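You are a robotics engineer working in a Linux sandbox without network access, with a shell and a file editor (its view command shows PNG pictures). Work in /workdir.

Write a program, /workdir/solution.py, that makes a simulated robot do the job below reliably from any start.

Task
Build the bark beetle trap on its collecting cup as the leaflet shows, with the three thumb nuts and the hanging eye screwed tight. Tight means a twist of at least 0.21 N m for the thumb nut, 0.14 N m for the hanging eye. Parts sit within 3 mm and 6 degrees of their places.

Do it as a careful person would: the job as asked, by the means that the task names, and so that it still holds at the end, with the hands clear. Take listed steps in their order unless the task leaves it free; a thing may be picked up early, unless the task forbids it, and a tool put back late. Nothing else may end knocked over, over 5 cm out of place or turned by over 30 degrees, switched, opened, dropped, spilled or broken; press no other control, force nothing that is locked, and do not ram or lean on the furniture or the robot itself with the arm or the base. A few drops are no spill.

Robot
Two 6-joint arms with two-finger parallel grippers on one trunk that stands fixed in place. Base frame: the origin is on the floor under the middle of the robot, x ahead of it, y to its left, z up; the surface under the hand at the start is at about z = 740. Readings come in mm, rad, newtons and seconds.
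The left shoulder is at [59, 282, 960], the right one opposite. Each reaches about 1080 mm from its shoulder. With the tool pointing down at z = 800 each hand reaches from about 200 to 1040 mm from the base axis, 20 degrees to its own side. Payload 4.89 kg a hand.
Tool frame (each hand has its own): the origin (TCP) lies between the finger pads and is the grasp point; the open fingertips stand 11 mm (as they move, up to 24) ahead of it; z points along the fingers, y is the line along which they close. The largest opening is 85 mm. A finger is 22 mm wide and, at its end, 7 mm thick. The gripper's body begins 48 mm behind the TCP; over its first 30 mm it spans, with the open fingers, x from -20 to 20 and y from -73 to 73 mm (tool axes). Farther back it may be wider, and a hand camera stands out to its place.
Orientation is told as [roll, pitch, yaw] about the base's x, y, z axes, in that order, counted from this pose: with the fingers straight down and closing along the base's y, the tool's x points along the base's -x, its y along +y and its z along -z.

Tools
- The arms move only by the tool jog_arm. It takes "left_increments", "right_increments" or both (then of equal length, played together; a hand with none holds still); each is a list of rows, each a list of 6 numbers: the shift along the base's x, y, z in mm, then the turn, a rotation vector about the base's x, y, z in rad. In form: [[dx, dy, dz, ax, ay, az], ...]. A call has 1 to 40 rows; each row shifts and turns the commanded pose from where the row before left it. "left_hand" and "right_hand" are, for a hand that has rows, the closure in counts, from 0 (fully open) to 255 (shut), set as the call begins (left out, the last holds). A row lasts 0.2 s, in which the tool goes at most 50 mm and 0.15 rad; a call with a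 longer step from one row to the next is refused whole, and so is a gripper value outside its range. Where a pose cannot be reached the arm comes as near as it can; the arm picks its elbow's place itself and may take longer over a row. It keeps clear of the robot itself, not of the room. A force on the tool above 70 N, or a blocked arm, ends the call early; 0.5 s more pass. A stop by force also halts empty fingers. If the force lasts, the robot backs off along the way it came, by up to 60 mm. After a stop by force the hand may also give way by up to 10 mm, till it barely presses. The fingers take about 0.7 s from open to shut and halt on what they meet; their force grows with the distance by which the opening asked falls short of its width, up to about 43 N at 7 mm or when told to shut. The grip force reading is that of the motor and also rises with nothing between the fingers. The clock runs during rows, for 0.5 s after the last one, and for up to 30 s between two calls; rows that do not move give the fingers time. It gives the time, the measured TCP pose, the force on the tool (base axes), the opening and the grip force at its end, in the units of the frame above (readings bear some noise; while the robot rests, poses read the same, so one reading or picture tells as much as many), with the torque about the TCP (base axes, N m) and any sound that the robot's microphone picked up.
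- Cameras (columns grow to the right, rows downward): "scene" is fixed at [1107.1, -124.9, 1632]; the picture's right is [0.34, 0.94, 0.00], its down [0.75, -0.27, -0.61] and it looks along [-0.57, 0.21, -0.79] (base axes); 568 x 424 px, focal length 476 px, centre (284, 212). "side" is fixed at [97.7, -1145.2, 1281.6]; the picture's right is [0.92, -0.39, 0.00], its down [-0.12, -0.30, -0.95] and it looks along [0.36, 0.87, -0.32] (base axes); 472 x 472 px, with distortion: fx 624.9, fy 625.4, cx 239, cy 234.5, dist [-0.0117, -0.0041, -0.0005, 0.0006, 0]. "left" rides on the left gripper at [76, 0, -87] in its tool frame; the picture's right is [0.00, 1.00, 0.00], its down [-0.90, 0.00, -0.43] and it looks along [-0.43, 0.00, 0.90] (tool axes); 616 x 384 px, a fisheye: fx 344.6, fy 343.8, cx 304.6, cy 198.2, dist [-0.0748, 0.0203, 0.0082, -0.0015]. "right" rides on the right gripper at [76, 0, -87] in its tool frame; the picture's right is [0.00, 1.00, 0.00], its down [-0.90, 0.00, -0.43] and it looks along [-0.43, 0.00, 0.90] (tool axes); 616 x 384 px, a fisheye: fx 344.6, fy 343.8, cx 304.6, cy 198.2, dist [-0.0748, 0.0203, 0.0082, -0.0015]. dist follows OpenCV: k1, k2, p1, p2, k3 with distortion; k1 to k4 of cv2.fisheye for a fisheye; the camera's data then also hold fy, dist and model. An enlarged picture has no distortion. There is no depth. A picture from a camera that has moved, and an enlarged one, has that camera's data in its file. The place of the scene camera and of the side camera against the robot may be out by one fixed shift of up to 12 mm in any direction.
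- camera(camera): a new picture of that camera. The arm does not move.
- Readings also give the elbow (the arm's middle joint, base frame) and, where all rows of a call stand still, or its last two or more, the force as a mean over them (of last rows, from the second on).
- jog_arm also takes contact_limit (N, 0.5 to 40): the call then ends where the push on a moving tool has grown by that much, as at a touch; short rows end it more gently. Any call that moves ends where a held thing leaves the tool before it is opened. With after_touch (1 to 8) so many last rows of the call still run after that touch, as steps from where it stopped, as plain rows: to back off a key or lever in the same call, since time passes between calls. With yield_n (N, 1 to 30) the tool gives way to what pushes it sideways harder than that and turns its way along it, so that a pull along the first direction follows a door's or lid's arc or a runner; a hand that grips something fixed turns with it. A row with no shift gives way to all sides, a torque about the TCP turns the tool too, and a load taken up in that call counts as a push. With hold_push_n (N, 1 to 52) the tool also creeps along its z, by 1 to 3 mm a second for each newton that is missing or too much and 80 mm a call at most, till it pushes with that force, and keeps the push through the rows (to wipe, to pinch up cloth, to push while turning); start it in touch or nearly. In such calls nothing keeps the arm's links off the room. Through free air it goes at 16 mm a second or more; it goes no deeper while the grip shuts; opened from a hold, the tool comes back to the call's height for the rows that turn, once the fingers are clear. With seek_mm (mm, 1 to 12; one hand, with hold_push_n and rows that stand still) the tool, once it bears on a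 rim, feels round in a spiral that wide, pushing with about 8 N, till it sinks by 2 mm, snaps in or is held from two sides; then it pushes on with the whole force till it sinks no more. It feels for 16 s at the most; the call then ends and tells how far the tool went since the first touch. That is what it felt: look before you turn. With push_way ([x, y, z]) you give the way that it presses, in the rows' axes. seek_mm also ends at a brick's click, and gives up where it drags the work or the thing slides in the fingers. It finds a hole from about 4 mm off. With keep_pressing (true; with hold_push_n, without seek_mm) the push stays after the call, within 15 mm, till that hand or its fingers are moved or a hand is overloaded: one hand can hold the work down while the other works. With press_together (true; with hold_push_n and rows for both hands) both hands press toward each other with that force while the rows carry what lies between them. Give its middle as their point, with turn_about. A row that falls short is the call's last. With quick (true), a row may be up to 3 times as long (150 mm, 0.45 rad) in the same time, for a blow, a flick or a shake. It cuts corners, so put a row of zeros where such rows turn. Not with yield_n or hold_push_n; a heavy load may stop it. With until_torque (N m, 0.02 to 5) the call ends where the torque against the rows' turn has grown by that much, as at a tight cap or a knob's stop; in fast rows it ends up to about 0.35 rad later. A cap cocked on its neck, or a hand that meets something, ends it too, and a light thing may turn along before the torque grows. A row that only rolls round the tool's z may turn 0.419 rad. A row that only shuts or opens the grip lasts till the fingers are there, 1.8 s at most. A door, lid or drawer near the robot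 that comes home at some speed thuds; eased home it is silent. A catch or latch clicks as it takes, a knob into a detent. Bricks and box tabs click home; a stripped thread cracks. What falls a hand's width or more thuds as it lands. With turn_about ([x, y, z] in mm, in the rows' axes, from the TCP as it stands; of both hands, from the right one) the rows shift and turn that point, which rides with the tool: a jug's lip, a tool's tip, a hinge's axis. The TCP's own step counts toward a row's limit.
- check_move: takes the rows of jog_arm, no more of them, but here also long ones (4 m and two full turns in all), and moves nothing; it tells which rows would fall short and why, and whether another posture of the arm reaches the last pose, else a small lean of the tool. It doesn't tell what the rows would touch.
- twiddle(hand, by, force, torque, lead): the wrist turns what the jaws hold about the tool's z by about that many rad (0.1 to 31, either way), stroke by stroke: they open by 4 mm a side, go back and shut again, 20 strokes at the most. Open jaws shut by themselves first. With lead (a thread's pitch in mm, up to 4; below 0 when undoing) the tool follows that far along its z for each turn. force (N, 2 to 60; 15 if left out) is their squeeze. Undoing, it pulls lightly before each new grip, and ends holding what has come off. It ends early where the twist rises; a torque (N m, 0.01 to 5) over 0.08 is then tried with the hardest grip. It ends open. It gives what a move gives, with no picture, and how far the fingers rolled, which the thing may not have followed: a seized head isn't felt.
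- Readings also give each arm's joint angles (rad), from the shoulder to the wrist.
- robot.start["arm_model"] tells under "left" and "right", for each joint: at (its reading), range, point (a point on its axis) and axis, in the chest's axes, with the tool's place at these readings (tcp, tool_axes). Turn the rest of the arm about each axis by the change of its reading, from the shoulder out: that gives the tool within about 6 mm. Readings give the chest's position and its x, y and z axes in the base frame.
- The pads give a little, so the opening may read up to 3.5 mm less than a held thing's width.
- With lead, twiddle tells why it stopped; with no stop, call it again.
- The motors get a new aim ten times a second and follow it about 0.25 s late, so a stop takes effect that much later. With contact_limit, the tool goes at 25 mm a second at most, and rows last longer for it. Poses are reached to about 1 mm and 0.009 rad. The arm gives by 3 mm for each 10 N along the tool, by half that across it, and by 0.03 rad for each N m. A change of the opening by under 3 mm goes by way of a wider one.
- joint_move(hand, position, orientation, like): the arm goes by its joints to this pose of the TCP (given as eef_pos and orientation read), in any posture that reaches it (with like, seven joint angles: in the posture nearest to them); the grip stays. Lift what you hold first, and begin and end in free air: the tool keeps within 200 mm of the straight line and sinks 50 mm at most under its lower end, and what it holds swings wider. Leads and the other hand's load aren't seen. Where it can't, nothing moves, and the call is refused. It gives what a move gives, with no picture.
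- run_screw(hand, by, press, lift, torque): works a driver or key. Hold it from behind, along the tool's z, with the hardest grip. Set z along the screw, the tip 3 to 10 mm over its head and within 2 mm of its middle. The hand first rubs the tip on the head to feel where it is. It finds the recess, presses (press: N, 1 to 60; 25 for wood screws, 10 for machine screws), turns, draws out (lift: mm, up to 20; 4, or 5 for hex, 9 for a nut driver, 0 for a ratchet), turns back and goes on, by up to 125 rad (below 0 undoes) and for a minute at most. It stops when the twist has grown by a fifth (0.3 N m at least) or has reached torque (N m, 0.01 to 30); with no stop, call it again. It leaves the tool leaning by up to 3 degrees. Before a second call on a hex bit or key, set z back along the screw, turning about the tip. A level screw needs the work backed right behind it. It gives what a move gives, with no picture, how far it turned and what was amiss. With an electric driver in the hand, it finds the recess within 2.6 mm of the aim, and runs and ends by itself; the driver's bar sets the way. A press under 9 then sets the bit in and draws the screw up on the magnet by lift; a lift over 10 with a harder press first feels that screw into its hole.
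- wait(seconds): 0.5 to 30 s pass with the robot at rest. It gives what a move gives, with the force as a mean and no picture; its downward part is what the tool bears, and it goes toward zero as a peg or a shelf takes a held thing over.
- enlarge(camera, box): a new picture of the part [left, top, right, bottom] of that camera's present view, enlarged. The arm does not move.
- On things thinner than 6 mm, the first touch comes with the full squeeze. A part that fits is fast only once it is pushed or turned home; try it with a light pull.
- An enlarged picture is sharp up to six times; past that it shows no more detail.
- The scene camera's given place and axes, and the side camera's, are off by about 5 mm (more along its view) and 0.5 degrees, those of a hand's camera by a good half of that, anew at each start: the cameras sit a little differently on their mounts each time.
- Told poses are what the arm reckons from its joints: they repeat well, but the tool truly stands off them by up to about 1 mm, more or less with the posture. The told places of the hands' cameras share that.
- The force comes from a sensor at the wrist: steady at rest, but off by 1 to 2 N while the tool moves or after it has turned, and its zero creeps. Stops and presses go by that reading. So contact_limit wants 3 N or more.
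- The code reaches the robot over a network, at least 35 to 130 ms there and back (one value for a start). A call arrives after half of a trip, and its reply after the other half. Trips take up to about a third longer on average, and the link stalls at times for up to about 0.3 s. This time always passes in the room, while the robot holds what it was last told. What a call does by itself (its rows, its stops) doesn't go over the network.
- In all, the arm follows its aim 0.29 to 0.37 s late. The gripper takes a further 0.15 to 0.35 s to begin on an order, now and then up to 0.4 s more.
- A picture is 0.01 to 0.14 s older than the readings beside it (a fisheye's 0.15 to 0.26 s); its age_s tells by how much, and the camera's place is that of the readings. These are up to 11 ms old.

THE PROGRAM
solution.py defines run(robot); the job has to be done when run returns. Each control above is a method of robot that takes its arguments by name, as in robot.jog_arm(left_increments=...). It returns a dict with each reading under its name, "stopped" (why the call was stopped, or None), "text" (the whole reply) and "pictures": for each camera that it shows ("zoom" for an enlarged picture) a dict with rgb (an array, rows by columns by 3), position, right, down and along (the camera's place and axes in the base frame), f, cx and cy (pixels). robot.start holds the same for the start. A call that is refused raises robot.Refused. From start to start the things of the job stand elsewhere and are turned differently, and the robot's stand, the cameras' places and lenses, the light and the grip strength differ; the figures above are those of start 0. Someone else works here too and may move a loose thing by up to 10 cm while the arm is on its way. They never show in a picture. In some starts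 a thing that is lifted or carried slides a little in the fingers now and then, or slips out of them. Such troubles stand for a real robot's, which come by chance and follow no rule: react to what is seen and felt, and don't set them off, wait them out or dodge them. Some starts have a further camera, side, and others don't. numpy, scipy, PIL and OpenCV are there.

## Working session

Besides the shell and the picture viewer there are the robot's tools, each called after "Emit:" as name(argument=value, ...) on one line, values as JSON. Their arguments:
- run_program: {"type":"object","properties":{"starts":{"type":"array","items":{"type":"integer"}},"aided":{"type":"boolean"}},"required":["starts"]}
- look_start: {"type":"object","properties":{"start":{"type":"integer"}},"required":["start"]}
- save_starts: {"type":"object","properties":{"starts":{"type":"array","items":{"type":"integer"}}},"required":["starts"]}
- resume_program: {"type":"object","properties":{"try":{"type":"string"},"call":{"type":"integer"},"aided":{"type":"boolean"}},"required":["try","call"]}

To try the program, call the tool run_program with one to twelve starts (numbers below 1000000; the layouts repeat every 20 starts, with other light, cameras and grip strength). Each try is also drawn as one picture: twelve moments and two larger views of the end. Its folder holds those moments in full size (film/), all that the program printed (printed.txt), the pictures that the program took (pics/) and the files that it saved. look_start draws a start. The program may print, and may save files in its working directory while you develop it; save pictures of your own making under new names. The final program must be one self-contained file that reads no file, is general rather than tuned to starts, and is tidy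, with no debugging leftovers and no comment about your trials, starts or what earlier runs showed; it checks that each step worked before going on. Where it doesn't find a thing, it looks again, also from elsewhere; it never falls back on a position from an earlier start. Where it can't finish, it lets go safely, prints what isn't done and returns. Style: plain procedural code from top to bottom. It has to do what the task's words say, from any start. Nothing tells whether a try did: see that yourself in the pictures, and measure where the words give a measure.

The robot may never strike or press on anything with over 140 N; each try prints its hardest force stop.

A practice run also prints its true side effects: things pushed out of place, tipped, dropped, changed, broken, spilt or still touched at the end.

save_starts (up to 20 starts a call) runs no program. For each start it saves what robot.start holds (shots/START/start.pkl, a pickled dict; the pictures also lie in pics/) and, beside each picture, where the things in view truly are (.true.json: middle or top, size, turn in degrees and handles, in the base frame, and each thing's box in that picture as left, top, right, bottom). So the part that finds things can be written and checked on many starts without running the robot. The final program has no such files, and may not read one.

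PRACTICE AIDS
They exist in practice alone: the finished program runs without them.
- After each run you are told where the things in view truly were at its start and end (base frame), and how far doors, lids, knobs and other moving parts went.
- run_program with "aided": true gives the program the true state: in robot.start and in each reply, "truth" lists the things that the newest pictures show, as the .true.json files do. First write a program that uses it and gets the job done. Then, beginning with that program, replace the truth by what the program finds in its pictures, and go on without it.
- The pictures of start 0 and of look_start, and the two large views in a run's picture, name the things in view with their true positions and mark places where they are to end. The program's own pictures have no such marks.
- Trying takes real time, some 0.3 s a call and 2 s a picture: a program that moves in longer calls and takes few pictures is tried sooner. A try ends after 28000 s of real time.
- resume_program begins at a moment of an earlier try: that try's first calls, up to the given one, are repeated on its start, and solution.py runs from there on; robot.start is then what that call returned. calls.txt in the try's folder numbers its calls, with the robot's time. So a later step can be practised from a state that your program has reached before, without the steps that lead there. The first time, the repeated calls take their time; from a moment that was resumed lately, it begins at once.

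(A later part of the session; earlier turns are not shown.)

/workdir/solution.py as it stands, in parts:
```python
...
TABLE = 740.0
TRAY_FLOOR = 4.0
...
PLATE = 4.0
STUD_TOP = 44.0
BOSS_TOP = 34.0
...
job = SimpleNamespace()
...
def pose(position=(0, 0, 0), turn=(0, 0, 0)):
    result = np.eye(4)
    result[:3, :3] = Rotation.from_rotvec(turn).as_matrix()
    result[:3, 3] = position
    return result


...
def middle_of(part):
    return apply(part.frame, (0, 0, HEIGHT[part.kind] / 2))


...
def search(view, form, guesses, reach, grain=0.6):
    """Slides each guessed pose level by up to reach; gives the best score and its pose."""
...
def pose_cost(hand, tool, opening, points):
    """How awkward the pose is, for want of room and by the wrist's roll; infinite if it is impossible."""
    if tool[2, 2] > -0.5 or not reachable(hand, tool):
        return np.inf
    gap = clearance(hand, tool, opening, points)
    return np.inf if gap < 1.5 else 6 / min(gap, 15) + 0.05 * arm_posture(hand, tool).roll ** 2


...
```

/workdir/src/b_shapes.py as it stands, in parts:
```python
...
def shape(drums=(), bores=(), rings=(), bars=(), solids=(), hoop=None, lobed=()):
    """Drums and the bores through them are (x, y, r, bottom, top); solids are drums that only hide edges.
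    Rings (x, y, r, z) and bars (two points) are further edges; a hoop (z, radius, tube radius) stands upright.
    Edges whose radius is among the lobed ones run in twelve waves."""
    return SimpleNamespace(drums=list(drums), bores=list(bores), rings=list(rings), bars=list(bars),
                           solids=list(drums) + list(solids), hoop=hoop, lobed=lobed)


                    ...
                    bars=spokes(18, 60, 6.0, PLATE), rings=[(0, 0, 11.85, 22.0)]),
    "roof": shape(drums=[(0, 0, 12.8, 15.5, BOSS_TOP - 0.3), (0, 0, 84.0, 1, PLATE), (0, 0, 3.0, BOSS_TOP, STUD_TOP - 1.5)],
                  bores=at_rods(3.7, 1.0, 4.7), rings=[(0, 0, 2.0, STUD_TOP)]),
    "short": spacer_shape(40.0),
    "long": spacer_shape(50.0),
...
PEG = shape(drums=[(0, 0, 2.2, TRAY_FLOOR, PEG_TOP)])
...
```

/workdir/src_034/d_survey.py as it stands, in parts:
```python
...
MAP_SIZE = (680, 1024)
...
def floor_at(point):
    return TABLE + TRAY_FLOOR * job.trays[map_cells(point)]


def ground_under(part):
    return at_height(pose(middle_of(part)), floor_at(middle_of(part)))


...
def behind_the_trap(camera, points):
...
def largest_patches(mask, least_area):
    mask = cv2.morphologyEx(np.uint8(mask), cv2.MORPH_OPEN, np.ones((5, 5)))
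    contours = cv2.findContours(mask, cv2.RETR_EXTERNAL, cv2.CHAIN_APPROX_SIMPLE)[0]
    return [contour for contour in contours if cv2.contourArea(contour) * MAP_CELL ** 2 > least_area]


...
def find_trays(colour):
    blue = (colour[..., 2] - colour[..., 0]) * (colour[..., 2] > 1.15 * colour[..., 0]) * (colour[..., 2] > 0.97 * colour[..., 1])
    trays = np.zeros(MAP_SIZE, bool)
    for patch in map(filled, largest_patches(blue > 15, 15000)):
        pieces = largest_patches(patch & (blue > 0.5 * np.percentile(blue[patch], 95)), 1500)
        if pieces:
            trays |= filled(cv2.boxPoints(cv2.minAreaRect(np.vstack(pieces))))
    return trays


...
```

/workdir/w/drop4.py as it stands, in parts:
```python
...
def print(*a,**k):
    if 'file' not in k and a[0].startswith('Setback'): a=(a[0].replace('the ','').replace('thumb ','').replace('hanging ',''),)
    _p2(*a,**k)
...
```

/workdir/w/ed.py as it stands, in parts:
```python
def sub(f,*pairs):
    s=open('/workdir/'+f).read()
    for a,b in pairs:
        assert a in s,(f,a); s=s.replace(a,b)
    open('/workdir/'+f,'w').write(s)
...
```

```bash
cd /workdir && cat src/g_handle.py
```

```text
# ---------------------------------------------------------------- measuring the hands, the trap and the parts

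# How a fallen eye or nut may lie, flat, propped or on edge: the height of its middle, its lean and its roll.
FALLEN = {"eye": ((7.5, 1.78, 0), (11, 1.57, 0), (11, 1.57, -0.55), (11, 1.57, 0.55), (16, 1.33, np.pi / 2)),
          "nut": ((8, 0, 0), (13, 0.65, 0), (13.5, np.pi / 2, np.pi / 2), (13, 2.5, 0), (8, np.pi, 0))}
# The agreement with a picture that it takes to tell their stances apart.
CONVINCING = {("eye", UPRIGHT): 0.65, ("nut", UPRIGHT): 0.78, ("nut", LYING): 0.63, ("nut", UPTURNED): 0.58}


def set_cup(frame):
    job.cup.frame = frame
    for part in job.fitted:
        part.frame = frame @ part.seat


def forget(part):
    job.parts = [other for other in job.parts if other is not part]
    if part.score > 0.5 or part.kind not in job.last_seen:
        job.last_seen[part.kind] = middle_of(part)


def search_trap(top):
    """Looks round the trap's last place for its topmost funnel or its roof."""
    views, last = views_round(job.last_seen["cup"]), job.cup.frame
    level = PLATE if top.kind == "roof" else HEIGHT[top.kind]
    shifts = likely_spots(top_view(views, top.frame[2, 3] + level), top.kind, False, level) - last[:2, 3]
    guesses = [guess for shift in shifts[np.linalg.norm(shifts, axis=1) < 150][:2]
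               for guess in spins(pose((*shift, 0)) @ last @ yawed(-THIRD / 2), 0.03, THIRD)]
    if guesses:
        set_cup(max((search(view, trap_shape(), guesses, 5.0) for view in views[::2]), key=lambda option: option[0])[1])
        job.parts.append(job.cup)


def find_cup():
    if not covers():
        look_for(["cup"])
    elif missing(["cup"]):
        search_trap(covers()[-1])
    if missing(["cup"]):
        raise Setback("the cup is nowhere to be seen")
    set_cup(job.cup.frame)


def over_cup(hand):
    return within_reach(hand, tool_pose((*job.cup.frame[:2, 3], TRAVEL_Z)))


def first_guesses(view, part, fallen, reach):
    """Poses to fit a part from. A fallen eye or nut needs several: it looks much alike however it lies."""
    kind, xy = part.kind, middle_of(part)[:2]
    if fallen and kind in FALLEN:
        guesses = [heading @ pose((0, 0, z), (0, lean, 0)) @ yawed(np.pi / 2 + roll) @ up(-HEIGHT[kind] / 2)
                   for z, lean, roll in FALLEN[kind] for heading in spins(pose((*xy, floor_at(xy))), np.pi / 27)]
        found = [search(view, SHAPES[kind], guesses[first:first + 9], reach) for first in range(0, len(guesses), 9)]
        return [part.frame] + [frame for _, frame in sorted(found, key=lambda option: -option[0])[:12]]
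    if fallen and kind in LARGE and not stands(part):
        return [search(view, SHAPES[kind], [part.frame], reach, 2.0)[1]]
    return [rough_pose(view, kind, fallen, xy, reach)]


def fit_resting(view, kind, guess, fallen):
    """Fits a resting part; gives its pose and by how much it agrees better with the picture than it has to."""
    freedom = (1.5, 1.5, 2, 0.02, 0.02, 0.03 if kind in LARGE else 0.2 if kind == "nut" else 0.1)
    if fallen and kind not in ROLLING:
        freedom = (3, 3, 4, 0.08, 0.08, 0.2 if kind == "nut" else 0.08)
    pivot = pose(apply(guess, (0, 0, GRIP[kind][1] * fallen)))
    frame, agreeing = fit(view, close_shape(kind, guess), guess, freedom, pivot=pivot)
    return frame, agreeing - CONVINCING.get((kind, stance(guess)), 0.45 if kind in LARGE else 0.55)


def locate(hand, part, reach):
    """Measures a resting part from where the hand is; gives the view and the part's pose."""
    view, fits = look(hand, apply(part.frame, SKINS[part.kind]), reach + 10 * (not stands(part))), []
    for fallen in (not stands(part), stands(part)):
        if all(margin < 0 for _, margin in fits):
            fits += [fit_resting(view, part.kind, guess, fallen) for guess in first_guesses(view, part, fallen, reach)]
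    frame, margin = max(fits, key=lambda option: option[1] - 0.15 * min(abs(option[0][2, 0]), 0.5))
    if margin < -min(0.06 * times_in_vain(part), 0.1 if part.kind in LARGE else 0.2):
        forget(part)
        job.not_there.append(part)
        raise Setback(f"the {NAME[part.kind]} is not where it was")
    part.score = 1.0
    return view, frame


def pegs_beside(view, part):
    """The tops of the tray's pegs that the view shows round a part."""
    spots = [ground_under(part) @ pose((x, y, -TRAY_FLOOR)) for x, y in product(range(-36, 37, 6), repeat=2)]
    finds = [search(view, PEG, [spot], 4.3, 0.4) for spot in spots if spot[2, 3] == TABLE]
    tops = np.reshape([frame[:3, 3] + (0, 0, PEG_TOP) for score, frame in finds if score > 0.28], (-1, 3))
    x, y, z = apply(inverse(part.frame), tops).T
    return tops[(np.hypot(x, y) > RADIUS[part.kind] + 1) | (z < -2) | (z > HEIGHT[part.kind] + 2)]


def calibrate(hand):
    """Rolls the wrist over the cup, to find how the camera sits on the hand and how the torque sensor drifts."""
    find_cup()
    above = over_cup(hand)
    rolls, torques, matches = np.linspace(-2.85, 2.85, 9), [], []
    for index, roll in enumerate(rolls):
        travel(hand, above @ yawed(roll - arm_posture(hand, above).roll), opening=85)
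        torques.append(job.reading[hand + "_moment"][2])
        if index % 3 == 1:
            view, seen = locate(hand, job.cup, 10)
            frame = max(spins(seen, THIRD), key=lambda option: option[:3, 0] @ job.cup.frame[:3, 0])
            matches.append(match_edges(view, SHAPES["cup"], frame, 0.5))
    told = job.mount[hand]

    def errors(values, span):
        job.mount[hand] = stepped(told, values[:6] * (4, 4, 4, 0.01, 0.01, 1e-4))
        job.cup.frame = stepped(at_height(frame, TABLE), values[6:] * (9, 9, 0.1, 0.02, 0.02, 0.1))
        return np.r_[2 * weighed(matches, job.cup.frame, span), values]

    values = np.zeros(12)
    for span in (8.0, 2.0, 0.5):
        values = least_squares(errors, values, args=(span,), method="lm").x
    errors(values, span)
    if min(agreement([match], job.cup.frame) for match in matches) < 0.3:
        job.mount[hand] = told
        raise Setback("the pictures of the cup do not agree")
    job.drift[hand] = np.polyfit(rolls, torques, 3)


def holds(part):
    return max(1.0, part.width - 5.0) < job.reading[part.hand + "_opening"] < part.width + 4.0


def measure_hold(part):
    """Measures how the part sits in the fingers; tells whether it was seen there."""
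    tool = tool_now(part.hand)
    guess = tool @ part.hold
    view = look(part.hand, apply(guess, SKINS[part.kind]), 14)
    spin = {"funnel": 0.08, "nut": 0.2, "holder": 0.05}.get(part.kind, 0.03)
    freedoms, margin = ((1, 0.5, 2, 0.02, 0.03, spin), (3, 0.5, 4, 0.04, 0.12, 2 * spin)), 0.06
    if part.kind == "eye":
        # The fingers hide most of the eye, and keep it square.
        freedoms, margin = ((1, 0.2, 1, 0.005, 0.01, 0.01), (3, 0.2, 4, 0.005, 0.1, 0.01)), 0.12
    pivot = tool @ up(fingertip(view.opening) - 6)
    (frame, agreeing), slid = (fit(view, close_shape(part.kind, guess), guess, freedom, pivot=pivot)
                               for freedom in freedoms)
    if slid[1] > agreeing + margin:
        frame, agreeing = slid
    seen = agreeing > 0.35
    if part.kind == "eye":
        # The fingers' edges can pass for its ring, but not for its foot.
        foot = match_edges(view, shape(drums=SHAPES["eye"].drums), frame, 0.35, [(SHAPES["eye"], frame)])
        seen = agreement([foot], frame) > 0.7
    if seen:
        part.hold = inverse(tool) @ frame
    return seen and holds(part)


def measure_trap(hand, seat=np.eye(4)):
    """Measures the trap, and finely the rod ends or the stud over the seat; tells whether it was seen at its place."""
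    screens = [(SHAPES[job.held.kind], tool_now(hand) @ job.held.hold)] if job.held else []
    view = look(hand, apply(job.cup.frame, SKINS["cup"]), 10)
    upright = at_height(levelled(job.cup.frame), TABLE - 0.7)
    (frame, agreeing), pushed = (fit(view, trap_shape(), upright, (shift, shift, 0.3, 0.002, 0.002, turn), screens)
                                 for shift, turn in ((2, 0.02), (8, 0.12)))
    if pushed[1] > agreeing + 0.02:
        frame, agreeing = pushed
    if agreeing < 0.33:
        return False
    on_stud, on_one_rod = seat[2, 3] > ROD_TOP, np.hypot(*seat[:2, 3]) > 1
    places = [seat[:2, 3]] if on_stud or on_one_rod else ROD_XY
    top = seat[2, 3] - THREAD["eye"] + STUD_TOP - BOSS_TOP if on_stud else ROD_TOP
    if len(places) == 1:
        view = look(hand, apply(frame, at_rods(top - 10, places=places)), 20)
    screens += [(SHAPES[part.kind], frame @ part.seat) for part in job.fitted[-7:]]
    set_cup(fit(view, rods_shape(top - 60, places, top), frame, (0.5, 0.5, 0.1, 1e-4, 1e-4, 0.003), screens, near=True)[0])
    return True


def find_trap(hand):
    """Measures the trap from above, and looks for it if it is not at its place."""
    for _ in range(2):
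        find_cup()
        travel(hand, over_cup(hand), opening=85)
        if measure_trap(hand):
            return
        forget(job.cup)
    raise Setback("the trap is not where it was")


def seated_part(hand, kind, seat):
    """Looks whether such a part rests in the seat, and gives it if so."""
    frame = job.cup.frame @ seat
    view = look(hand, apply(frame, SKINS[kind]), 10)
    if kind == "eye":
        frame = search(view, SHAPES[kind], spins(frame, 0.1, np.pi), 6.0)[1]
    freedom = (1.5, 1.5, 3, 0.02, 0.02, 0.2) if kind in THREAD else (1, 1, 2, 0.02, 0.02, 0.01)
    seen, agreeing = fit(view, close_shape(kind, frame), frame, freedom, [(rods_shape(SLEEVE_TOP), job.cup.frame)])
    # Deep in the cup, the sieve's height shows only roughly.
    at_its_height = -4.5 - THREAD.get(kind, 0.0) < (seen - frame)[2, 3] < (10.0 if kind == "sieve" else 4.5)
    if agreeing > (0.6 if kind == "eye" else 0.5) and at_its_height and lean_of(seen) < 0.1:
        return SimpleNamespace(kind=kind, hand=hand, seat=seat, frame=seen)
    return None


# ---------------------------------------------------------------- picking and placing

# Where a part is aimed, along and across the camera's view, one try after the other.
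AIMS = ((0, 0), (0, 0), (1.3, 0), (-1.3, 0), (0, 1.3), (0, -1.3), (2.6, 0), (-2.6, 0))


def aim_for(hand, tool):
    """The commanded pose that should bring the readings to this pose."""
    return stepped(tool, np.clip(step_between(tool_now(hand), job.aim[hand]), -1.5, 1.5) * (1, 1, 1, 0, 0, 0))


def lift_inland(part):
    """Lifts a part from beside the table's edge at a slant, so that it is carried well over the table."""
    hand, points = part.hand, obstacles()
    start = up(70) @ job.aim[hand]
    ends = [pose((x, y, 50)) @ start for x in range(-60, 61, 30) for y in range(-60, 61, 30)]
    for end in sorted(ends, key=lambda end: 0.3 * apart(start, end) - min(job.inland[map_cells(end[:3, 3])], 100)):
        if apart(start, end) == 0:
            return
        if reachable(hand, end) and min(clearance(hand, tool, part.width + 30, points) for tool in (start, end)) > 20:
            move(hand, start, 35.0)
            return move(hand, end)


def shut_on(hand, part, narrowest, widest):
    part.hand, part.hold, twist = hand, inverse(tool_now(hand)) @ part.frame, twist_felt(hand)
    set_fingers(hand, 0)
    part.width = float(np.clip(job.reading[hand + "_opening"] + 1, narrowest, widest))
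    if not holds(part) or abs(twist_felt(hand) - twist) > 0.25:
        set_fingers(hand, widest + FINGER_ROOM)
        raise Setback(f"the fingers did not shut on the {NAME[part.kind]} alone")
    forget(part)
    job.held = part


def grasp(plan):
    """Looks at the part from close by, lowers the fingers round it and shuts them."""
    hand, part = plan.hand, plan.part
    width, expected = width_in(part.kind, plan.grip), SimpleNamespace(**vars(part))
    planned = best_pickup(hand, part, plan.grip, near_obstacles(part.frame, part))
    travel(hand, hover_pose(part, planned[1]), opening=85)
    view, part.frame = locate(hand, part, 14)
    pegs = pegs_beside(view, part) if part.kind == "nut" or lies(part) else ()
    cost, tool, frame = best_pickup(hand, part, plan.grip, near_obstacles(part.frame, part), pegs)
    if cost == np.inf and expected.score == 1 and np.linalg.norm(middle_of(part) - middle_of(expected)) < 4:
        cost, tool, frame = planned  # Two close looks differ by that much.
    if cost == np.inf or stance(part.frame) != stance(expected.frame):
        raise Setback(f"the {NAME[part.kind]} needs another grip")
    go = travel if np.linalg.norm(step_between(job.aim[hand], tool)[3:]) > 0.25 else move
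    before = drawn_back(tool, run_up(part))
    go(hand, at_height(before, job.aim[hand][2, 3]), opening=width + FINGER_ROOM)
    move(hand, aim_for(hand, before))
    if not feel_towards(hand, aim_for(hand, tool), 5.0, 4.0):
        touched = tool_now(hand)
        move(hand, drawn_back(touched, 1.5))
        if touched[2, 3] > tool[2, 3] + 2:
            raise Setback(f"the hand met something beside the {NAME[part.kind]}")
    part.frame = frame
    shut_on(hand, part, width, width)
    part.hold[1, 3] = inverse(plan.grip)[1, 3]
    if part.kind in SMALL:
        lift_inland(part)


def release():
    part, job.held = job.held, None
    job.last_seen[part.kind] = (tool_now(part.hand) @ part.hold)[:3, 3]
    set_fingers(part.hand, part.width + FINGER_ROOM)
    rise(part.hand)


def delivery_of_held(target):
    return best_delivery(job.held.hand, job.held, target, inverse(job.held.hold), near_obstacles(target))


def set_down(place):
    """Stands the held part on a free place."""
    part, hand = job.held, job.held.hand
    place = delivery_of_held(place)[1]
    if stance(place) == UPRIGHT:
        spot = np.zeros(MAP_SIZE, bool)
        spot[map_cells(place[:3, 3])] = True
        job.bare &= ~grown(spot, 20)
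    travel(hand, up(60) @ place @ inverse(part.hold))
    measure_hold(part)
    if feel_towards(hand, up(6) @ place @ inverse(part.hold), 4.0):
        feel_towards(hand, up(-4) @ place @ inverse(part.hold), 3.0, 1.5)
    still_held = holds(part)
    release()
    if still_held:
        part.frame = place
        job.parts.append(part)


def inspect(part):
    """Measures a part from as close above as a hand can come, with the camera clear of the trap."""
    points, body = obstacles(part), apply(part.frame, SKINS[part.kind])
    tools = [tool for z in (TABLE + 130, TRAVEL_Z) for tool in spins(tool_pose((*middle_of(part)[:2], z)), np.pi / 6)]
    options = list(product(HANDS, tools))
    costs = [pose_cost(hand, tool, 85, points) + tool[2, 3] / 100 + 20 * behind_the_trap(tool @ job.mount[hand], body).mean()
             for hand, tool in options]
    if min(costs) < np.inf:
        hand, tool = options[np.argmin(costs)]
        travel(hand, tool, opening=85)
        part.frame = locate(hand, part, 14)[1]


def pinch_out(part, places):
    """Draws a small part out from under the eaves or from a corner, and lays it on one of the places as it lay."""
    if stands(part):
        inspect(part)
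    plan = plan_pinch(part)
    neighbours = [other for other in job.parts if other.kind in SMALL and stands(other)
                  and apart(other.frame, ground_under(part)) < 60]
    if plan.cost == np.inf and neighbours and not stands(part):
        return shift_aside(neighbours[0], job.cup.frame @ up(ROD_TOP + 20))
    if part.kind in LARGE or plan.cost == np.inf or not places:
        forget(part)
        job.not_there += [part] * bool(part.score < 1)
        raise Setback(f"neither hand can take the {NAME[part.kind]} from where it is")
    hand, attitude = plan.hand, inverse(ground_under(part)) @ part.frame
    travel(hand, plan.outside, opening=plan.opening)
    try:
        if not all(feel_towards(hand, aim_for(hand, tool), 4.0, 4.0) for tool in (way_out(plan.tool, 0), plan.tool)):
            raise Setback(f"the hand met something beside the {NAME[part.kind]}")
        shut_on(hand, part, min(GRIP[part.kind][0], HEIGHT[part.kind]), plan.opening - FINGER_ROOM)
        options = [heading @ attitude for place in places[:6] for heading in spins(place, np.pi / 4)]
        costs = [delivery_of_held(option)[0] + 0.02 * rank for rank, option in enumerate(options)]
        part.frame = options[np.argmin(costs)]
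    finally:
        for tool in (way_out(job.aim[hand], 0), plan.outside):
            if not feel_towards(hand, tool, 10.0):
                move(hand, tool, 5.0)
    set_down(part.frame)


def shift_aside(part, onward):
    """Stands a part on a bare spot from which an upright hand can take it on to the onward pose.
    One that cannot be stood up from where it lies is laid where and as it can."""
    if not stands(part):
        inspect(part)
    kind, posture = part.kind, stance(part.frame)
    places = free_places(kind, onward)
    if posture != UPRIGHT and job.bare[map_cells(middle_of(part))]:
        places.insert(0, ground_under(part))
    stages = [(place, onward) for place in places if posture != UPTURNED]
    if posture != UPRIGHT:
        stages += [(lying, place) for place in places[:6]
                   for lying in resting_poses(kind, True, place[:2, 3], place[2, 3], np.pi / 4)]
    if posture == UPTURNED:
        stages += [(end_for_end(kind, place), lying) for lying, place in stages]
    best = (np.inf, None, None)
    for rank, (place, following) in enumerate(stages):
        cost = 1.5 * stance(place) + 0.03 * rank
        if cost + 3 < best[0]:
            plan = plan_transfer(part, place)
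            if cost + plan.cost < best[0]:
                cost += plan.cost + plan_transfer(SimpleNamespace(kind=kind, frame=place), following, [0.0]).cost
                best = min(best, (cost, plan, place), key=lambda option: option[0])
    if best[0] == np.inf:
        return pinch_out(part, places)
    grasp(best[1])
    set_down(best[2])


def bring_cup_near():
    """Slides the cup by its wall to where the hands can work on it, if it stands too far away."""
    place, in_the_way = handy_cup_place()
    if apart(place, job.cup.frame) < 5:
        return
    for part in in_the_way:
        shift_aside(part, place @ up(ROD_TOP + 20))
    plan = plan_transfer(job.cup, place, [0.0])
    if plan.cost == np.inf:
        return
    grasp(plan)
    job.parts.append(job.cup)
    start = job.aim[plan.hand]
    for shift in ((0, 0), (place - job.cup.frame)[:2, 3]):
        feel_towards(plan.hand, pose((*shift, 1.5)) @ start, 15.0)
    set_cup(pose((*(job.aim[plan.hand] - start)[:2, 3], 0)) @ job.cup.frame)
    release()
    find_trap(plan.hand)


def lead_in(part, seat, mouth):
    """Lines the held part up over its seat and feels it past the mouth; gives its seat as it is turned and aimed."""
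    hand, kind = part.hand, part.kind
    clear = max(mouth, ROD_TOP) + 4
    back = {"funnel": 50, "nut": 16, "eye": 16, "short": 10, "long": 10}.get(kind, 0)
    holes = at_rods(0.0) if SYMMETRY.get(kind) == THIRD else [(0, 0, 0)]

    def tool_for(aim, z):
        return job.cup.frame @ at_height(aim, z) @ inverse(part.hold)

    for along, across in AIMS:
        ahead = unit(tool_for(seat, clear)[:3, 0] * (1, 1, 0))
        viewpoint = within_reach(hand, pose(-back * ahead) @ tool_for(seat, clear + 10))
        (move if apart(job.aim[hand], viewpoint) < back + 5 else travel)(hand, viewpoint)
        if not measure_hold(part):
            raise Setback(f"the {NAME[kind]} is not in the fingers as it was")
        if kind != "roof" and not measure_trap(hand, seat):
            raise Setback("the trap is not where it was")
        aim = pose(job.cup.frame[:3, :3].T @ (along * ahead + across * np.cross((0, 0, 1), ahead))) @ seat
        move(hand, aim_for(hand, tool_for(aim, clear + 6 * (mouth < ROD_TOP))), 25)
        if mouth >= ROD_TOP or feel_towards(hand, aim_for(hand, tool_for(aim, mouth + 4)), 5.0):
            feel_towards(hand, aim_for(hand, tool_for(aim, mouth - (13 if kind in THREAD else 9))), 4.0, 2.0)
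        if len(holes) > 1:
            measure_hold(part)
        depth = mouth - apply(inverse(job.cup.frame) @ tool_now(hand) @ part.hold, holes)[:, 2].max()
        if depth > (2.5 if kind == "eye" else 4.0):
            return aim
        print(f"The {NAME[kind]} did not go on; lining it up again.")
        move(hand, at_height(job.aim[hand], viewpoint[2, 3]), 15)
    raise Setback(f"the {NAME[kind]} does not go on")


def put(seat):
    """Brings the held part to its seat and gives it; a nut or the eye is only started on its thread."""
    part, hand, kind = job.held, job.held.hand, job.held.kind
    cost, frame, height = delivery_of_held(job.cup.frame @ seat)
    if cost == np.inf:
        raise Setback(f"the {NAME[kind]} cannot be brought to its seat with this grip")
    seat = inverse(job.cup.frame) @ frame
    mouths = {"sieve": HEIGHT["cup"], "vial": seat[2, 3] + 18, "funnel": ROD_TOP - LUG_BOTTOM, "eye": seat[2, 3] + 7}
    aim = lead_in(part, seat, mouths.get(kind, ROD_TOP))
    if kind in THREAD:
        angle = min(1.5, 2.85 - wrist_roll(hand))
        rows = rows_to(hand, job.aim[hand] @ part.hold @ yawed(-angle) @ inverse(part.hold), 5.0)
        play(hand, rows, until_torque=0.12 + drift_ahead(hand, angle).max())
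    else:
        feel_towards(hand, aim_for(hand, job.cup.frame @ up(height + 1.5) @ aim @ inverse(part.hold)), 5.0)
    release()
    part = seated_part(hand, kind, seat)
    if not part:
        raise Setback(f"the {NAME[kind]} is not seen in its seat")
    return part


def fetch(kind, seat):
    """Fetches a part of this kind and puts it in the seat, unless one is there already; gives the part."""
    if missing([kind]):
        hand = nearer_hand((job.cup.frame @ seat)[:3, 3])
        find_trap(hand)
        part = seated_part(hand, kind, seat)
        if part:
            return part
    if kind == "sieve":
        look_for(COUNT)
        bring_cup_near()
    if kind == "roof":
        for part in job.parts:
            if part.kind in THREAD and apart(part.frame, job.cup.frame) < 150:
                shift_aside(part, job.cup.frame @ up(ROD_TOP + 20))
    for _ in range(5):
        look_for([kind])
        target = job.cup.frame @ seat
        parts = sorted((part for part in job.parts if part.kind == kind),
                       key=lambda part: apart(part.frame, job.cup.frame) + 1000 * stance(part.frame))
        if not parts:
            raise Setback(f"no {NAME[kind]} is to be seen")
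        best = SimpleNamespace(cost=np.inf)
        for part in parts:
            if best.cost > 4 and (kind not in THREAD or stance(part.frame) == UPRIGHT):
                plan = plan_transfer(part, target, [0.0] if kind in THREAD else UPRIGHT_TILTS)
                best = min(best, plan, key=lambda option: option.cost)
        if best.cost < np.inf:
            if kind == "roof":
                find_trap(best.hand)  # Once in the hand, the roof hides the trap.
            grasp(best)
            return put(seat)
        shift_aside(parts[0], target)
    raise Setback(f"no {NAME[kind]} can be brought to its seat")
```

```bash
cd /workdir && cat src/h_screw.py; cat w/mock.py
```

```text
# ---------------------------------------------------------------- screwing

# The turn after which the fingers fit the part again, and the opening with which they pass round it.
PERIOD = {"nut": np.pi / 6, "eye": np.pi}
PASSING = {"nut": 42.0, "eye": 52.0}
# How far the hand bears down as it turns. On the eye this keeps the trap from spinning on the table.
BEARING = {"nut": 0.7, "eye": 1.8}
FAST_ROLL = 0.41


def roll(hand, angle, step, opening=None, sink=0.0, **options):
    """Sets the fingers, sinks and rolls the wrist; tells whether it got to the end."""
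    count = int(abs(angle) / step) + 1
    rows = [REST] * (opening is not None) + [[0, 0, -sink, 0, 0, 0]] * (sink > 0)
    return play(hand, rows + [[0, 0, 0, *(job.aim[hand][:3, 2] * angle / count).tolist()]] * count, opening, **options)


def centre_on(part):
    """Measures the nut or the eye between the open fingers and centres the upright hand on it."""
    hand = part.hand
    part.frame[:3, :3] = levelled(job.aim[hand] @ DOWN)[:3, :3]
    view = look(hand, apply(part.frame, SKINS[part.kind]), 14)
    for shift in (1.5, 6.0):
        freedom = (shift, shift, 2, 0.01, 0.01, 0.2)
        frame, agreeing = fit(view, close_shape(part.kind, part.frame), part.frame, freedom)
        if agreeing > 0.5:
            part.frame[:3, 3] = frame[:3, 3]
            if not feel_towards(hand, aim_for(hand, part.frame @ grips(part, 0.0)[0])):
                raise Setback(f"the fingers met something beside the {NAME[part.kind]}")
            return
    raise Setback(f"the {NAME[part.kind]} is not seen on its thread")


def stroke(part, near_seat):
    """Turns the part as far as the wrist goes; tells whether it has become snug on the way.
    Near the seat it goes in pieces, so that the sensor's drift cannot hide the rising twist."""
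    hand, kind = part.hand, part.kind
    angle, zero = 2.9 - wrist_roll(hand), twist_felt(hand)
    pieces = 1 + near_seat * int(np.ptp(drift_ahead(hand, angle)) / 0.04)
    step = FAST_ROLL if kind == "nut" and not near_seat else 0.22
    for piece in range(pieces):
        grip = (None, 0.0) if piece else (GRIP[kind][0] - 3.5, BEARING[kind])
        limit = (0.1 if near_seat else 0.13) + drift_ahead(hand, angle / pieces).max()
        if not roll(hand, angle / pieces, step, *grip, until_torque=limit) or twist_felt(hand) > zero + 0.1:
            return True
    return False


def tighten(part):
    """Turns in small steps with the hardest grip; tells whether the twist has risen safely over the tight one."""
    hand, kind = part.hand, part.kind
    zero = twist_felt(hand)
    roll(hand, 0.02, 0.1, 0, BEARING[kind] * (1.5 if kind == "eye" else 0.5))
    twists = []
    while len(twists) < 4 or max(twists) > 0.06 and len(twists) < 20:
        roll(hand, 0.045, 0.1)
        twists.append(twist_felt(hand) - zero)
        if sum(twist > TIGHT[kind] + 0.025 for twist in twists) > (1 if max(twists[-2:]) > TIGHT[kind] + 0.075 else 4):
            print(f"The {NAME[kind]} is tight at {max(twists):.2f} N m.")
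            return True
    return False


def screw_down(part, seat):
    """Runs a nut or the eye down its thread, stroke by stroke, and tightens it."""
    kind, part.frame = part.kind, levelled(part.frame)
    ways = {hand: best_pickup(hand, part, grips(part, 0.0)[0], job.fixtures) for hand in HANDS}
    hand = part.hand = min(HANDS, key=lambda hand: min(ways[hand][0], 100) + 50 * (hand != part.hand))
    travel(hand, up(HEIGHT[kind] - GRIP[kind][1] + 4) @ ways[hand][1], opening=PASSING[kind])
    snug, heights = False, [np.inf] * 5
    for _ in range(36):
        roll(hand, -PERIOD[kind] * int((wrist_roll(hand) + 2.95) / PERIOD[kind]), FAST_ROLL, PASSING[kind])
        centre_on(part)
        heights.append((part.frame - job.cup.frame @ seat)[2, 3])
        near_seat = heights[-1] < 2.2
        if near_seat and (snug or heights[-1] > heights[-3] - 0.3):
            if tighten(part):
                part.seat = seat
                set_fingers(hand, PASSING[kind])
                return rise(hand)
            snug, heights = False, [np.inf] * 5
        elif heights[-1] > heights[-5] - 0.5:
            break
        else:
            snug = stroke(part, near_seat)
    raise Setback(f"the {NAME[kind]} does not run down its thread")


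# ---------------------------------------------------------------- the whole job

def leaflet_steps():
    """The parts in the leaflet's order, each with its seat in the cup's frame."""
    steps, level = [("sieve", up(7.5))], SLEEVE_TOP
    for kind in ("funnel", "short", "funnel", "short", "funnel", "holder", "long", "roof", "nut"):
        if kind in LARGE:
            steps.append((kind, up(level - LUG_BOTTOM * (kind == "funnel"))))
        else:
            steps += [(kind, pose((x, y, level))) for x, y in ROD_XY]
        if kind == "holder":
            steps.append(("vial", up(level + PLATE)))
        if kind == "nut":
            steps.append(("eye", up(level - PLATE + BOSS_TOP)))
        level += PLATE if kind in LARGE else HEIGHT[kind]
    return steps


def take_stock():
    """Maps the table, sets the hands' cameras right on the cup and finds the parts."""
    views = survey_views()
    map_table(views)
    recognise(views, ["cup"])
    for hand in HANDS:
        persist(calibrate, hand)
    map_table(views)
    recognise(views, COUNT)


def install(kind, seat):
    part = fetch(kind, up(THREAD.get(kind, 0.0)) @ seat)
    if kind in THREAD:
        screw_down(part, seat)
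    job.fitted.append(part)
    print(f"Fitted: {NAME[kind]}.")


def free_hands():
    """Puts down what is still held, lets go of what is gripped and lifts both hands clear."""
    part = job.held
    if part and part is not job.cup and job.reading[part.hand + "_opening"] > 1.0:
        places = [part.frame] * stands(part) + free_places(part.kind, job.cup.frame)
        set_down(next((place for place in places if delivery_of_held(place)[0] < np.inf), part.frame))
    elif part:
        release()
    for hand in HANDS:
        if job.reading[hand + "_grasp_force"] > 3:
            set_fingers(hand, job.reading[hand + "_opening"] + FINGER_ROOM)
        rise(hand)


def persist(action, *arguments):
    """Does the action; after a setback it frees the hands, looks at the trap afresh and begins again.
    It notes how an empty hand stood at a setback, so that it comes turned another way next time."""
    for attempt in range(8):
        try:
            if attempt:
                free_hands()
            if attempt and action is install:
                find_trap(nearer_hand(job.cup.frame[:3, 3]))
            return action(*arguments)
        except (Setback, job.robot.Refused) as setback:
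            print(f"Setback: {setback}.")
            job.balked += [tool for tool in job.aim.values() if tool[2, 3] < TRAVEL_Z - 5 and not job.held]
    raise GiveUp()


def withdraw():
    free_hands()
    for hand in HANDS:
        park(hand)


def run(robot):
    begin(robot)
    steps = leaflet_steps()
    try:
        persist(take_stock)
        for kind, seat in steps:
            persist(install, kind, seat)
        print("The trap is built.")
    except GiveUp:
        print("Not done: " + ", ".join(NAME[kind] for kind, _ in steps[len(job.fitted):]) + ".")
    try:
        persist(withdraw)
    except GiveUp:
        print("The hands could not be drawn back.")
exec(open('/workdir/w/off.py').read()); exec(open('/workdir/w/eyes.py').read())
class R:
    class Refused(Exception): pass
    def __init__(s):
        s.t={h:tool_pose((470,SIDE[h]*500,1100)) for h in HANDS}; s.o={h:85 for h in HANDS}; s.n=0; s.rows=0; s.m=0; s.p=0
    def rd(s,st=None):
        d={'stopped':st,'time':s.rows*.2}
        for h in HANDS:
            d[h+'_eef_pos']=s.t[h][:3,3].tolist(); d[h+'_orientation']=Rotation.from_matrix((s.t[h]@DOWN)[:3,:3]).as_euler('xyz').tolist()
            d[h+'_opening']=s.o[h]; d[h+'_joint angles']=[-SIDE[h]*arm_posture(h,s.t[h]).roll]; d[h+'_grasp_force']=0; d[h+'_moment']=[0,0,s.m]; d[h+'_ft_force']=[0,0,0]
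        return d
    def jog_arm(s,**k):
        s.n+=1
        for h in HANDS:
            if h+'_increments' in k:
                rows=np.array(k[h+'_increments']); assert 0<len(rows)<=40; s.rows+=len(rows)+2.5
                for r in rows:
                    assert np.linalg.norm(r[:3])<=50 and (np.linalg.norm(r[3:])<=.15 or not r[:3].any() and np.linalg.norm(r[3:])<.419),r
                    s.t[h]=stepped(s.t[h],r)
                    if not (arm_posture(h,s.t[h]).reaches or abs(arm_posture(h,s.t[h]).roll)>2.89): print('unreach',h,s.t[h][:3,3])
                if h+'_hand' in k: s.o[h]=max(85*(1-k[h+'_hand']/255),W[0]-1); s.m=0
                elif len(rows)==1: s.m+=.1
        return s.rd('tq' if k.get('until_torque') and s.n%5==0 else None)
W=[0]
def look(hand,points=None,margin=0):
    job.robot.p+=1; return SimpleNamespace(opening=job.reading[hand+'_opening'])
import traceback
def fit(view,form,frame,*a,**k):
    if traceback.extract_stack()[-2].name=='centre_on': return up(-.8)@frame,.8
    return frame,.8
def match_edges(*a): pass
def agreement(*a): return .9
def search(v,f,g,r): return .8,g[0]
def locate(hand,part,reach): W[0]=GRIP[part.kind][0]; job.robot.p+=1; return None,part.frame
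def take_stock(): pass
def begin(r): job.robot=r; job.reading=r.rd(); job.aim={h:tool_now(h) for h in HANDS}
for s in map(int,sys.argv[1:]):
    J,C,im,dt=pickle.load(open(S[s]+'/found.pkl','rb')); vars(job).update(J); job.held=None; job.inland = cv2.distanceTransform(np.pad(np.uint8(job.table), 1), cv2.DIST_L2, 5)[1:-1, 1:-1] * MAP_CELL; job.last_seen={}; job.drift={h:[0,0,.03,0] for h in HANDS}; r=R(); run(r); print(s,'calls',r.n,'pics',r.p,'t',r.rows*.2)
```

```bash
cd /workdir && cat > /tmp/e.py <<'EOF'
exec(open('/workdir/w/ed.py').read())
EOF
cat w/ed.py; sed -i 's/^def search(v,f,g,r): return .8,g\[0\]/def search(v,f,g,r,*a): return (.1 if f is PEG else .8),g[0]/' w/mock.py; timeout 200 python3 w/mock.py 2 2>&1 | tail -4; sed -n 272,310p src/d_survey.py
```

```text
def sub(f,*pairs):
    s=open('/workdir/'+f).read()
    for a,b in pairs:
        assert a in s,(f,a); s=s.replace(a,b)
    open('/workdir/'+f,'w').write(s)
def redef(f,name,text):
    import re
    s=open('/workdir/'+f).read(); a=s.index('def '+name+'('); m=re.search(r'\n\n\n(?=\S|$)',s[a:]); b=a+m.end()
    open('/workdir/'+f,'w').write(s[:a]+(text.strip('\n')+'\n\n\n' if text.strip() else '')+s[b:])
The hanging eye is tight at 0.30 N m.
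Fitted: hanging eye.
The trap is built.
2 calls 619 pics 162 t 1179.1000000000001
    clutter = np.linalg.norm(top.field, axis=2)
    warmth = top.warmth * (np.abs(top.colour[..., 0] - 1.45 * top.colour[..., 1]) < 0.37 * top.colour[..., 1])
    job.wood = warmth > 0.55 * np.percentile(warmth, 92)
    job.trays = find_trays(top.colour)
    job.rims = grown(job.trays, 6) & grown(~job.trays, 6)
    patches = largest_patches(job.wood | grown(job.trays, 6), 50000)
    if not patches:
        raise Setback("the table cannot be made out")
    job.table = filled(cv2.convexHull(np.vstack(patches)))
    job.inland = depth_in(np.pad(job.table, 1))[1:-1, 1:-1]
    job.bare = ~grown(~(job.table & (job.wood | job.trays)) | job.rims | (clutter > 0.3), 18)
    job.leaflet = find_leaflet(clutter)
    job.fixtures = map_points(np.argwhere(job.trays & grown(~job.trays, MAP_CELL))[::3], TABLE + 12)
    if job.leaflet is not None:
        sheet = [(0.45 * z, y, z) for z in range(10, 280, 15) for y in range(-225, 226, 15)]
        job.fixtures = np.vstack([job.fixtures, apply(job.leaflet, sheet)])


def taken(xy, kind=None):
    """Whether the spot is off the table, or belongs to the leaflet or to a known part. A funnel may lie on low parts."""
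    if job.leaflet is not None:
        ahead, aside, _ = apply(inverse(job.leaflet), (*xy, TABLE))
        if ahead > 0 and abs(aside) < 215 + ahead / 2:
            return True
    for part in job.parts:
        if np.abs(part.frame[:2, 3] - xy).max() < 90 and (kind != "funnel" or part.kind in ("cup", "funnel")):
            core = {"cup": 60, "funnel": 45, "holder": 20, "roof": 84, "sieve": 44}.get(part.kind, RADIUS[part.kind] + 7)
            discs = [(0, 0, share * HEIGHT[part.kind], core) for share in (0.2, 0.5, 0.8)]
            if SYMMETRY.get(part.kind) == THIRD:
                discs += [(share * x, share * y, 0, 14) for x, y in ROD_XY for share in (0.4, 0.6, 0.8, 1)]
            discs = np.array(discs)
            if (np.linalg.norm(apply(part.frame, discs[:, :3])[:, :2] - xy, axis=1) < discs[:, 3]).any():
                return True
    return not job.table[map_cells(xy)]


def missing(kinds):
    return [kind for kind in kinds if sum(part.kind == kind for part in job.parts + job.fitted) < COUNT[kind]]
```

```bash
cd /workdir && python3 - <<'EOF'
import ast,re
s=open('solution.py').read(); t=ast.parse(s)
names=[n.name for n in t.body if isinstance(n,(ast.FunctionDef,ast.ClassDef))]
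for n in t.body:
    if isinstance(n,ast.Assign):
        for tg in n.targets:
            names+=[x.id for x in ast.walk(tg) if isinstance(x,ast.Name)]
    if isinstance(n,(ast.Import,ast.ImportFrom)):
        names+=[a.asname or a.name for a in n.names]
used={x.id for x in ast.walk(t) if isinstance(x,ast.Name) and isinstance(x.ctx,ast.Load)}
print('unused',[n for n in names if n not in used])
import builtins
for f in t.body:
    if isinstance(f,ast.FunctionDef):
        st={x.id for x in ast.walk(f) if isinstance(x,ast.Name) and isinstance(x.ctx,ast.Store)}|{a.arg for x in ast.walk(f) if isinstance(x,ast.arguments) for a in x.args+x.kwonlyargs+[y for y in (x.vararg,x.kwarg) if y]}|{x.name for x in ast.walk(f) if isinstance(x,(ast.FunctionDef,ast.ExceptHandler)) and x.name}
        ld={x.id for x in ast.walk(f) if isinstance(x,ast.Name) and isinstance(x.ctx,ast.Load)}
        u=ld-st-set(names)-set(dir(builtins))
        if u: print('undefined',f.name,u)
        v=st-ld-{'_',f.name}
        if v: print('unused local',f.name,v)
print([l for l in s.splitlines() if re.search(r'open\(|pickle|truth|imwrite|debug|TODO',l)])
print(max(map(len,s.splitlines())))
print([ (i+1,len(l)) for i,l in enumerate(s.splitlines()) if len(l)>122])
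EOF
```

```text
unused ['run']
[]
130
[(172, 124), (726, 130), (1205, 123), (1284, 123), (1506, 123), (1635, 125)]
```

```bash
cd /workdir && python3 - <<'EOF'
exec(open('/workdir/w/ed.py').read())
sub('src/g_handle.py',
('''    spots = [ground_under(part) @ pose((x, y, -TRAY_FLOOR)) for x, y in product(range(-36, 37, 6), repeat=2)]
    finds = [search(view, PEG, [spot], 4.3, 0.4) for spot in spots if spot[2, 3] == TABLE]
''','''    if floor_at(middle_of(part)) == TABLE:
        return ()
    spots = [ground_under(part) @ pose((x, y, -TRAY_FLOOR)) for x, y in product(range(-36, 37, 6), repeat=2)]
    finds = [search(view, PEG, [spot], 4.3, 0.4) for spot in spots]
'''),
('''    costs = [pose_cost(hand, tool, 85, points) + tool[2, 3] / 100 + 20 * behind_the_trap(tool @ job.mount[hand], body).mean()
             for hand, tool in options]
''','''    costs = [pose_cost(hand, tool, 85, points) + tool[2, 3] / 100
             + 20 * behind_the_trap(tool @ job.mount[hand], body).mean() for hand, tool in options]
'''))
sub('src/d_survey.py',
('''    blue = (colour[..., 2] - colour[..., 0]) * (colour[..., 2] > 1.15 * colour[..., 0]) * (colour[..., 2] > 0.97 * colour[..., 1])
    trays = np.zeros(MAP_SIZE, bool)
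    for patch in map(filled, largest_patches(blue > 15, 15000)):
        pieces = largest_patches(patch & (blue > 0.5 * np.percentile(blue[patch], 95)), 1500)
''','''    red, green, blue = colour.transpose(2, 0, 1)
    blueness = (blue - red) * (blue > 1.15 * red) * (blue > 0.97 * green)
    trays = np.zeros(MAP_SIZE, bool)
    for patch in map(filled, largest_patches(blueness > 15, 15000)):
        pieces = largest_patches(patch & (blueness > 0.5 * np.percentile(blueness[patch], 95)), 1500)
'''))
sub('src/b_shapes.py',
('''    "roof": shape(drums=[(0, 0, 12.8, 15.5, BOSS_TOP - 0.3), (0, 0, 84.0, 1, PLATE), (0, 0, 3.0, BOSS_TOP, STUD_TOP - 1.5)],
''','''    "roof": shape(drums=[(0, 0, 12.8, 15.5, BOSS_TOP - 0.3), (0, 0, 84.0, 1, PLATE),
                         (0, 0, 3.0, BOSS_TOP, STUD_TOP - 1.5)],
'''))
EOF
bash w/build.sh && timeout 200 python3 w/mock.py 2 2>&1 | tail -2; timeout 250 python3 w/t15.py 2>&1 | tail -8; bash w/build.sh; tail -22 solution.py; rm -rf src_035; cp -r src src_035
```

```text
The trap is built.
2 calls 619 pics 162 t 1179.1000000000001
194 653 4 c0.4 near1.00 off0 c8.4 near1.00 off0 turn 0.00 0.4s
194 753 1 c1.2 near1.00 off0 c9.2 near1.00 off0 turn 0.00 0.7s
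198 776 2 c0.4 near0.66 off0 c1.0 near0.02 off0 turn 0.70 0.4s
201 765 2 c0.4 near0.00 off0 c0.4 near0.00 off0 turn 0.00 0.4s
202 536 2 c0.5 near0.00 off0 c0.5 near0.00 off0 turn 0.00 0.4s
202 667 3 c3.3 near0.59 off4 c8.0 near0.59 off4 turn 0.00 0.4s
inf
1.6956572298186807


def withdraw():
    free_hands()
    for hand in HANDS:
        park(hand)


def run(robot):
    begin(robot)
    steps = leaflet_steps()
    try:
        persist(take_stock)
        for kind, seat in steps:
            persist(install, kind, seat)
        print("The trap is built.")
    except GiveUp:
        print("Not done: " + ", ".join(NAME[kind] for kind, _ in steps[len(job.fitted):]) + ".")
    try:
        persist(withdraw)
    except GiveUp:
        print("The hands could not be drawn back.")
```

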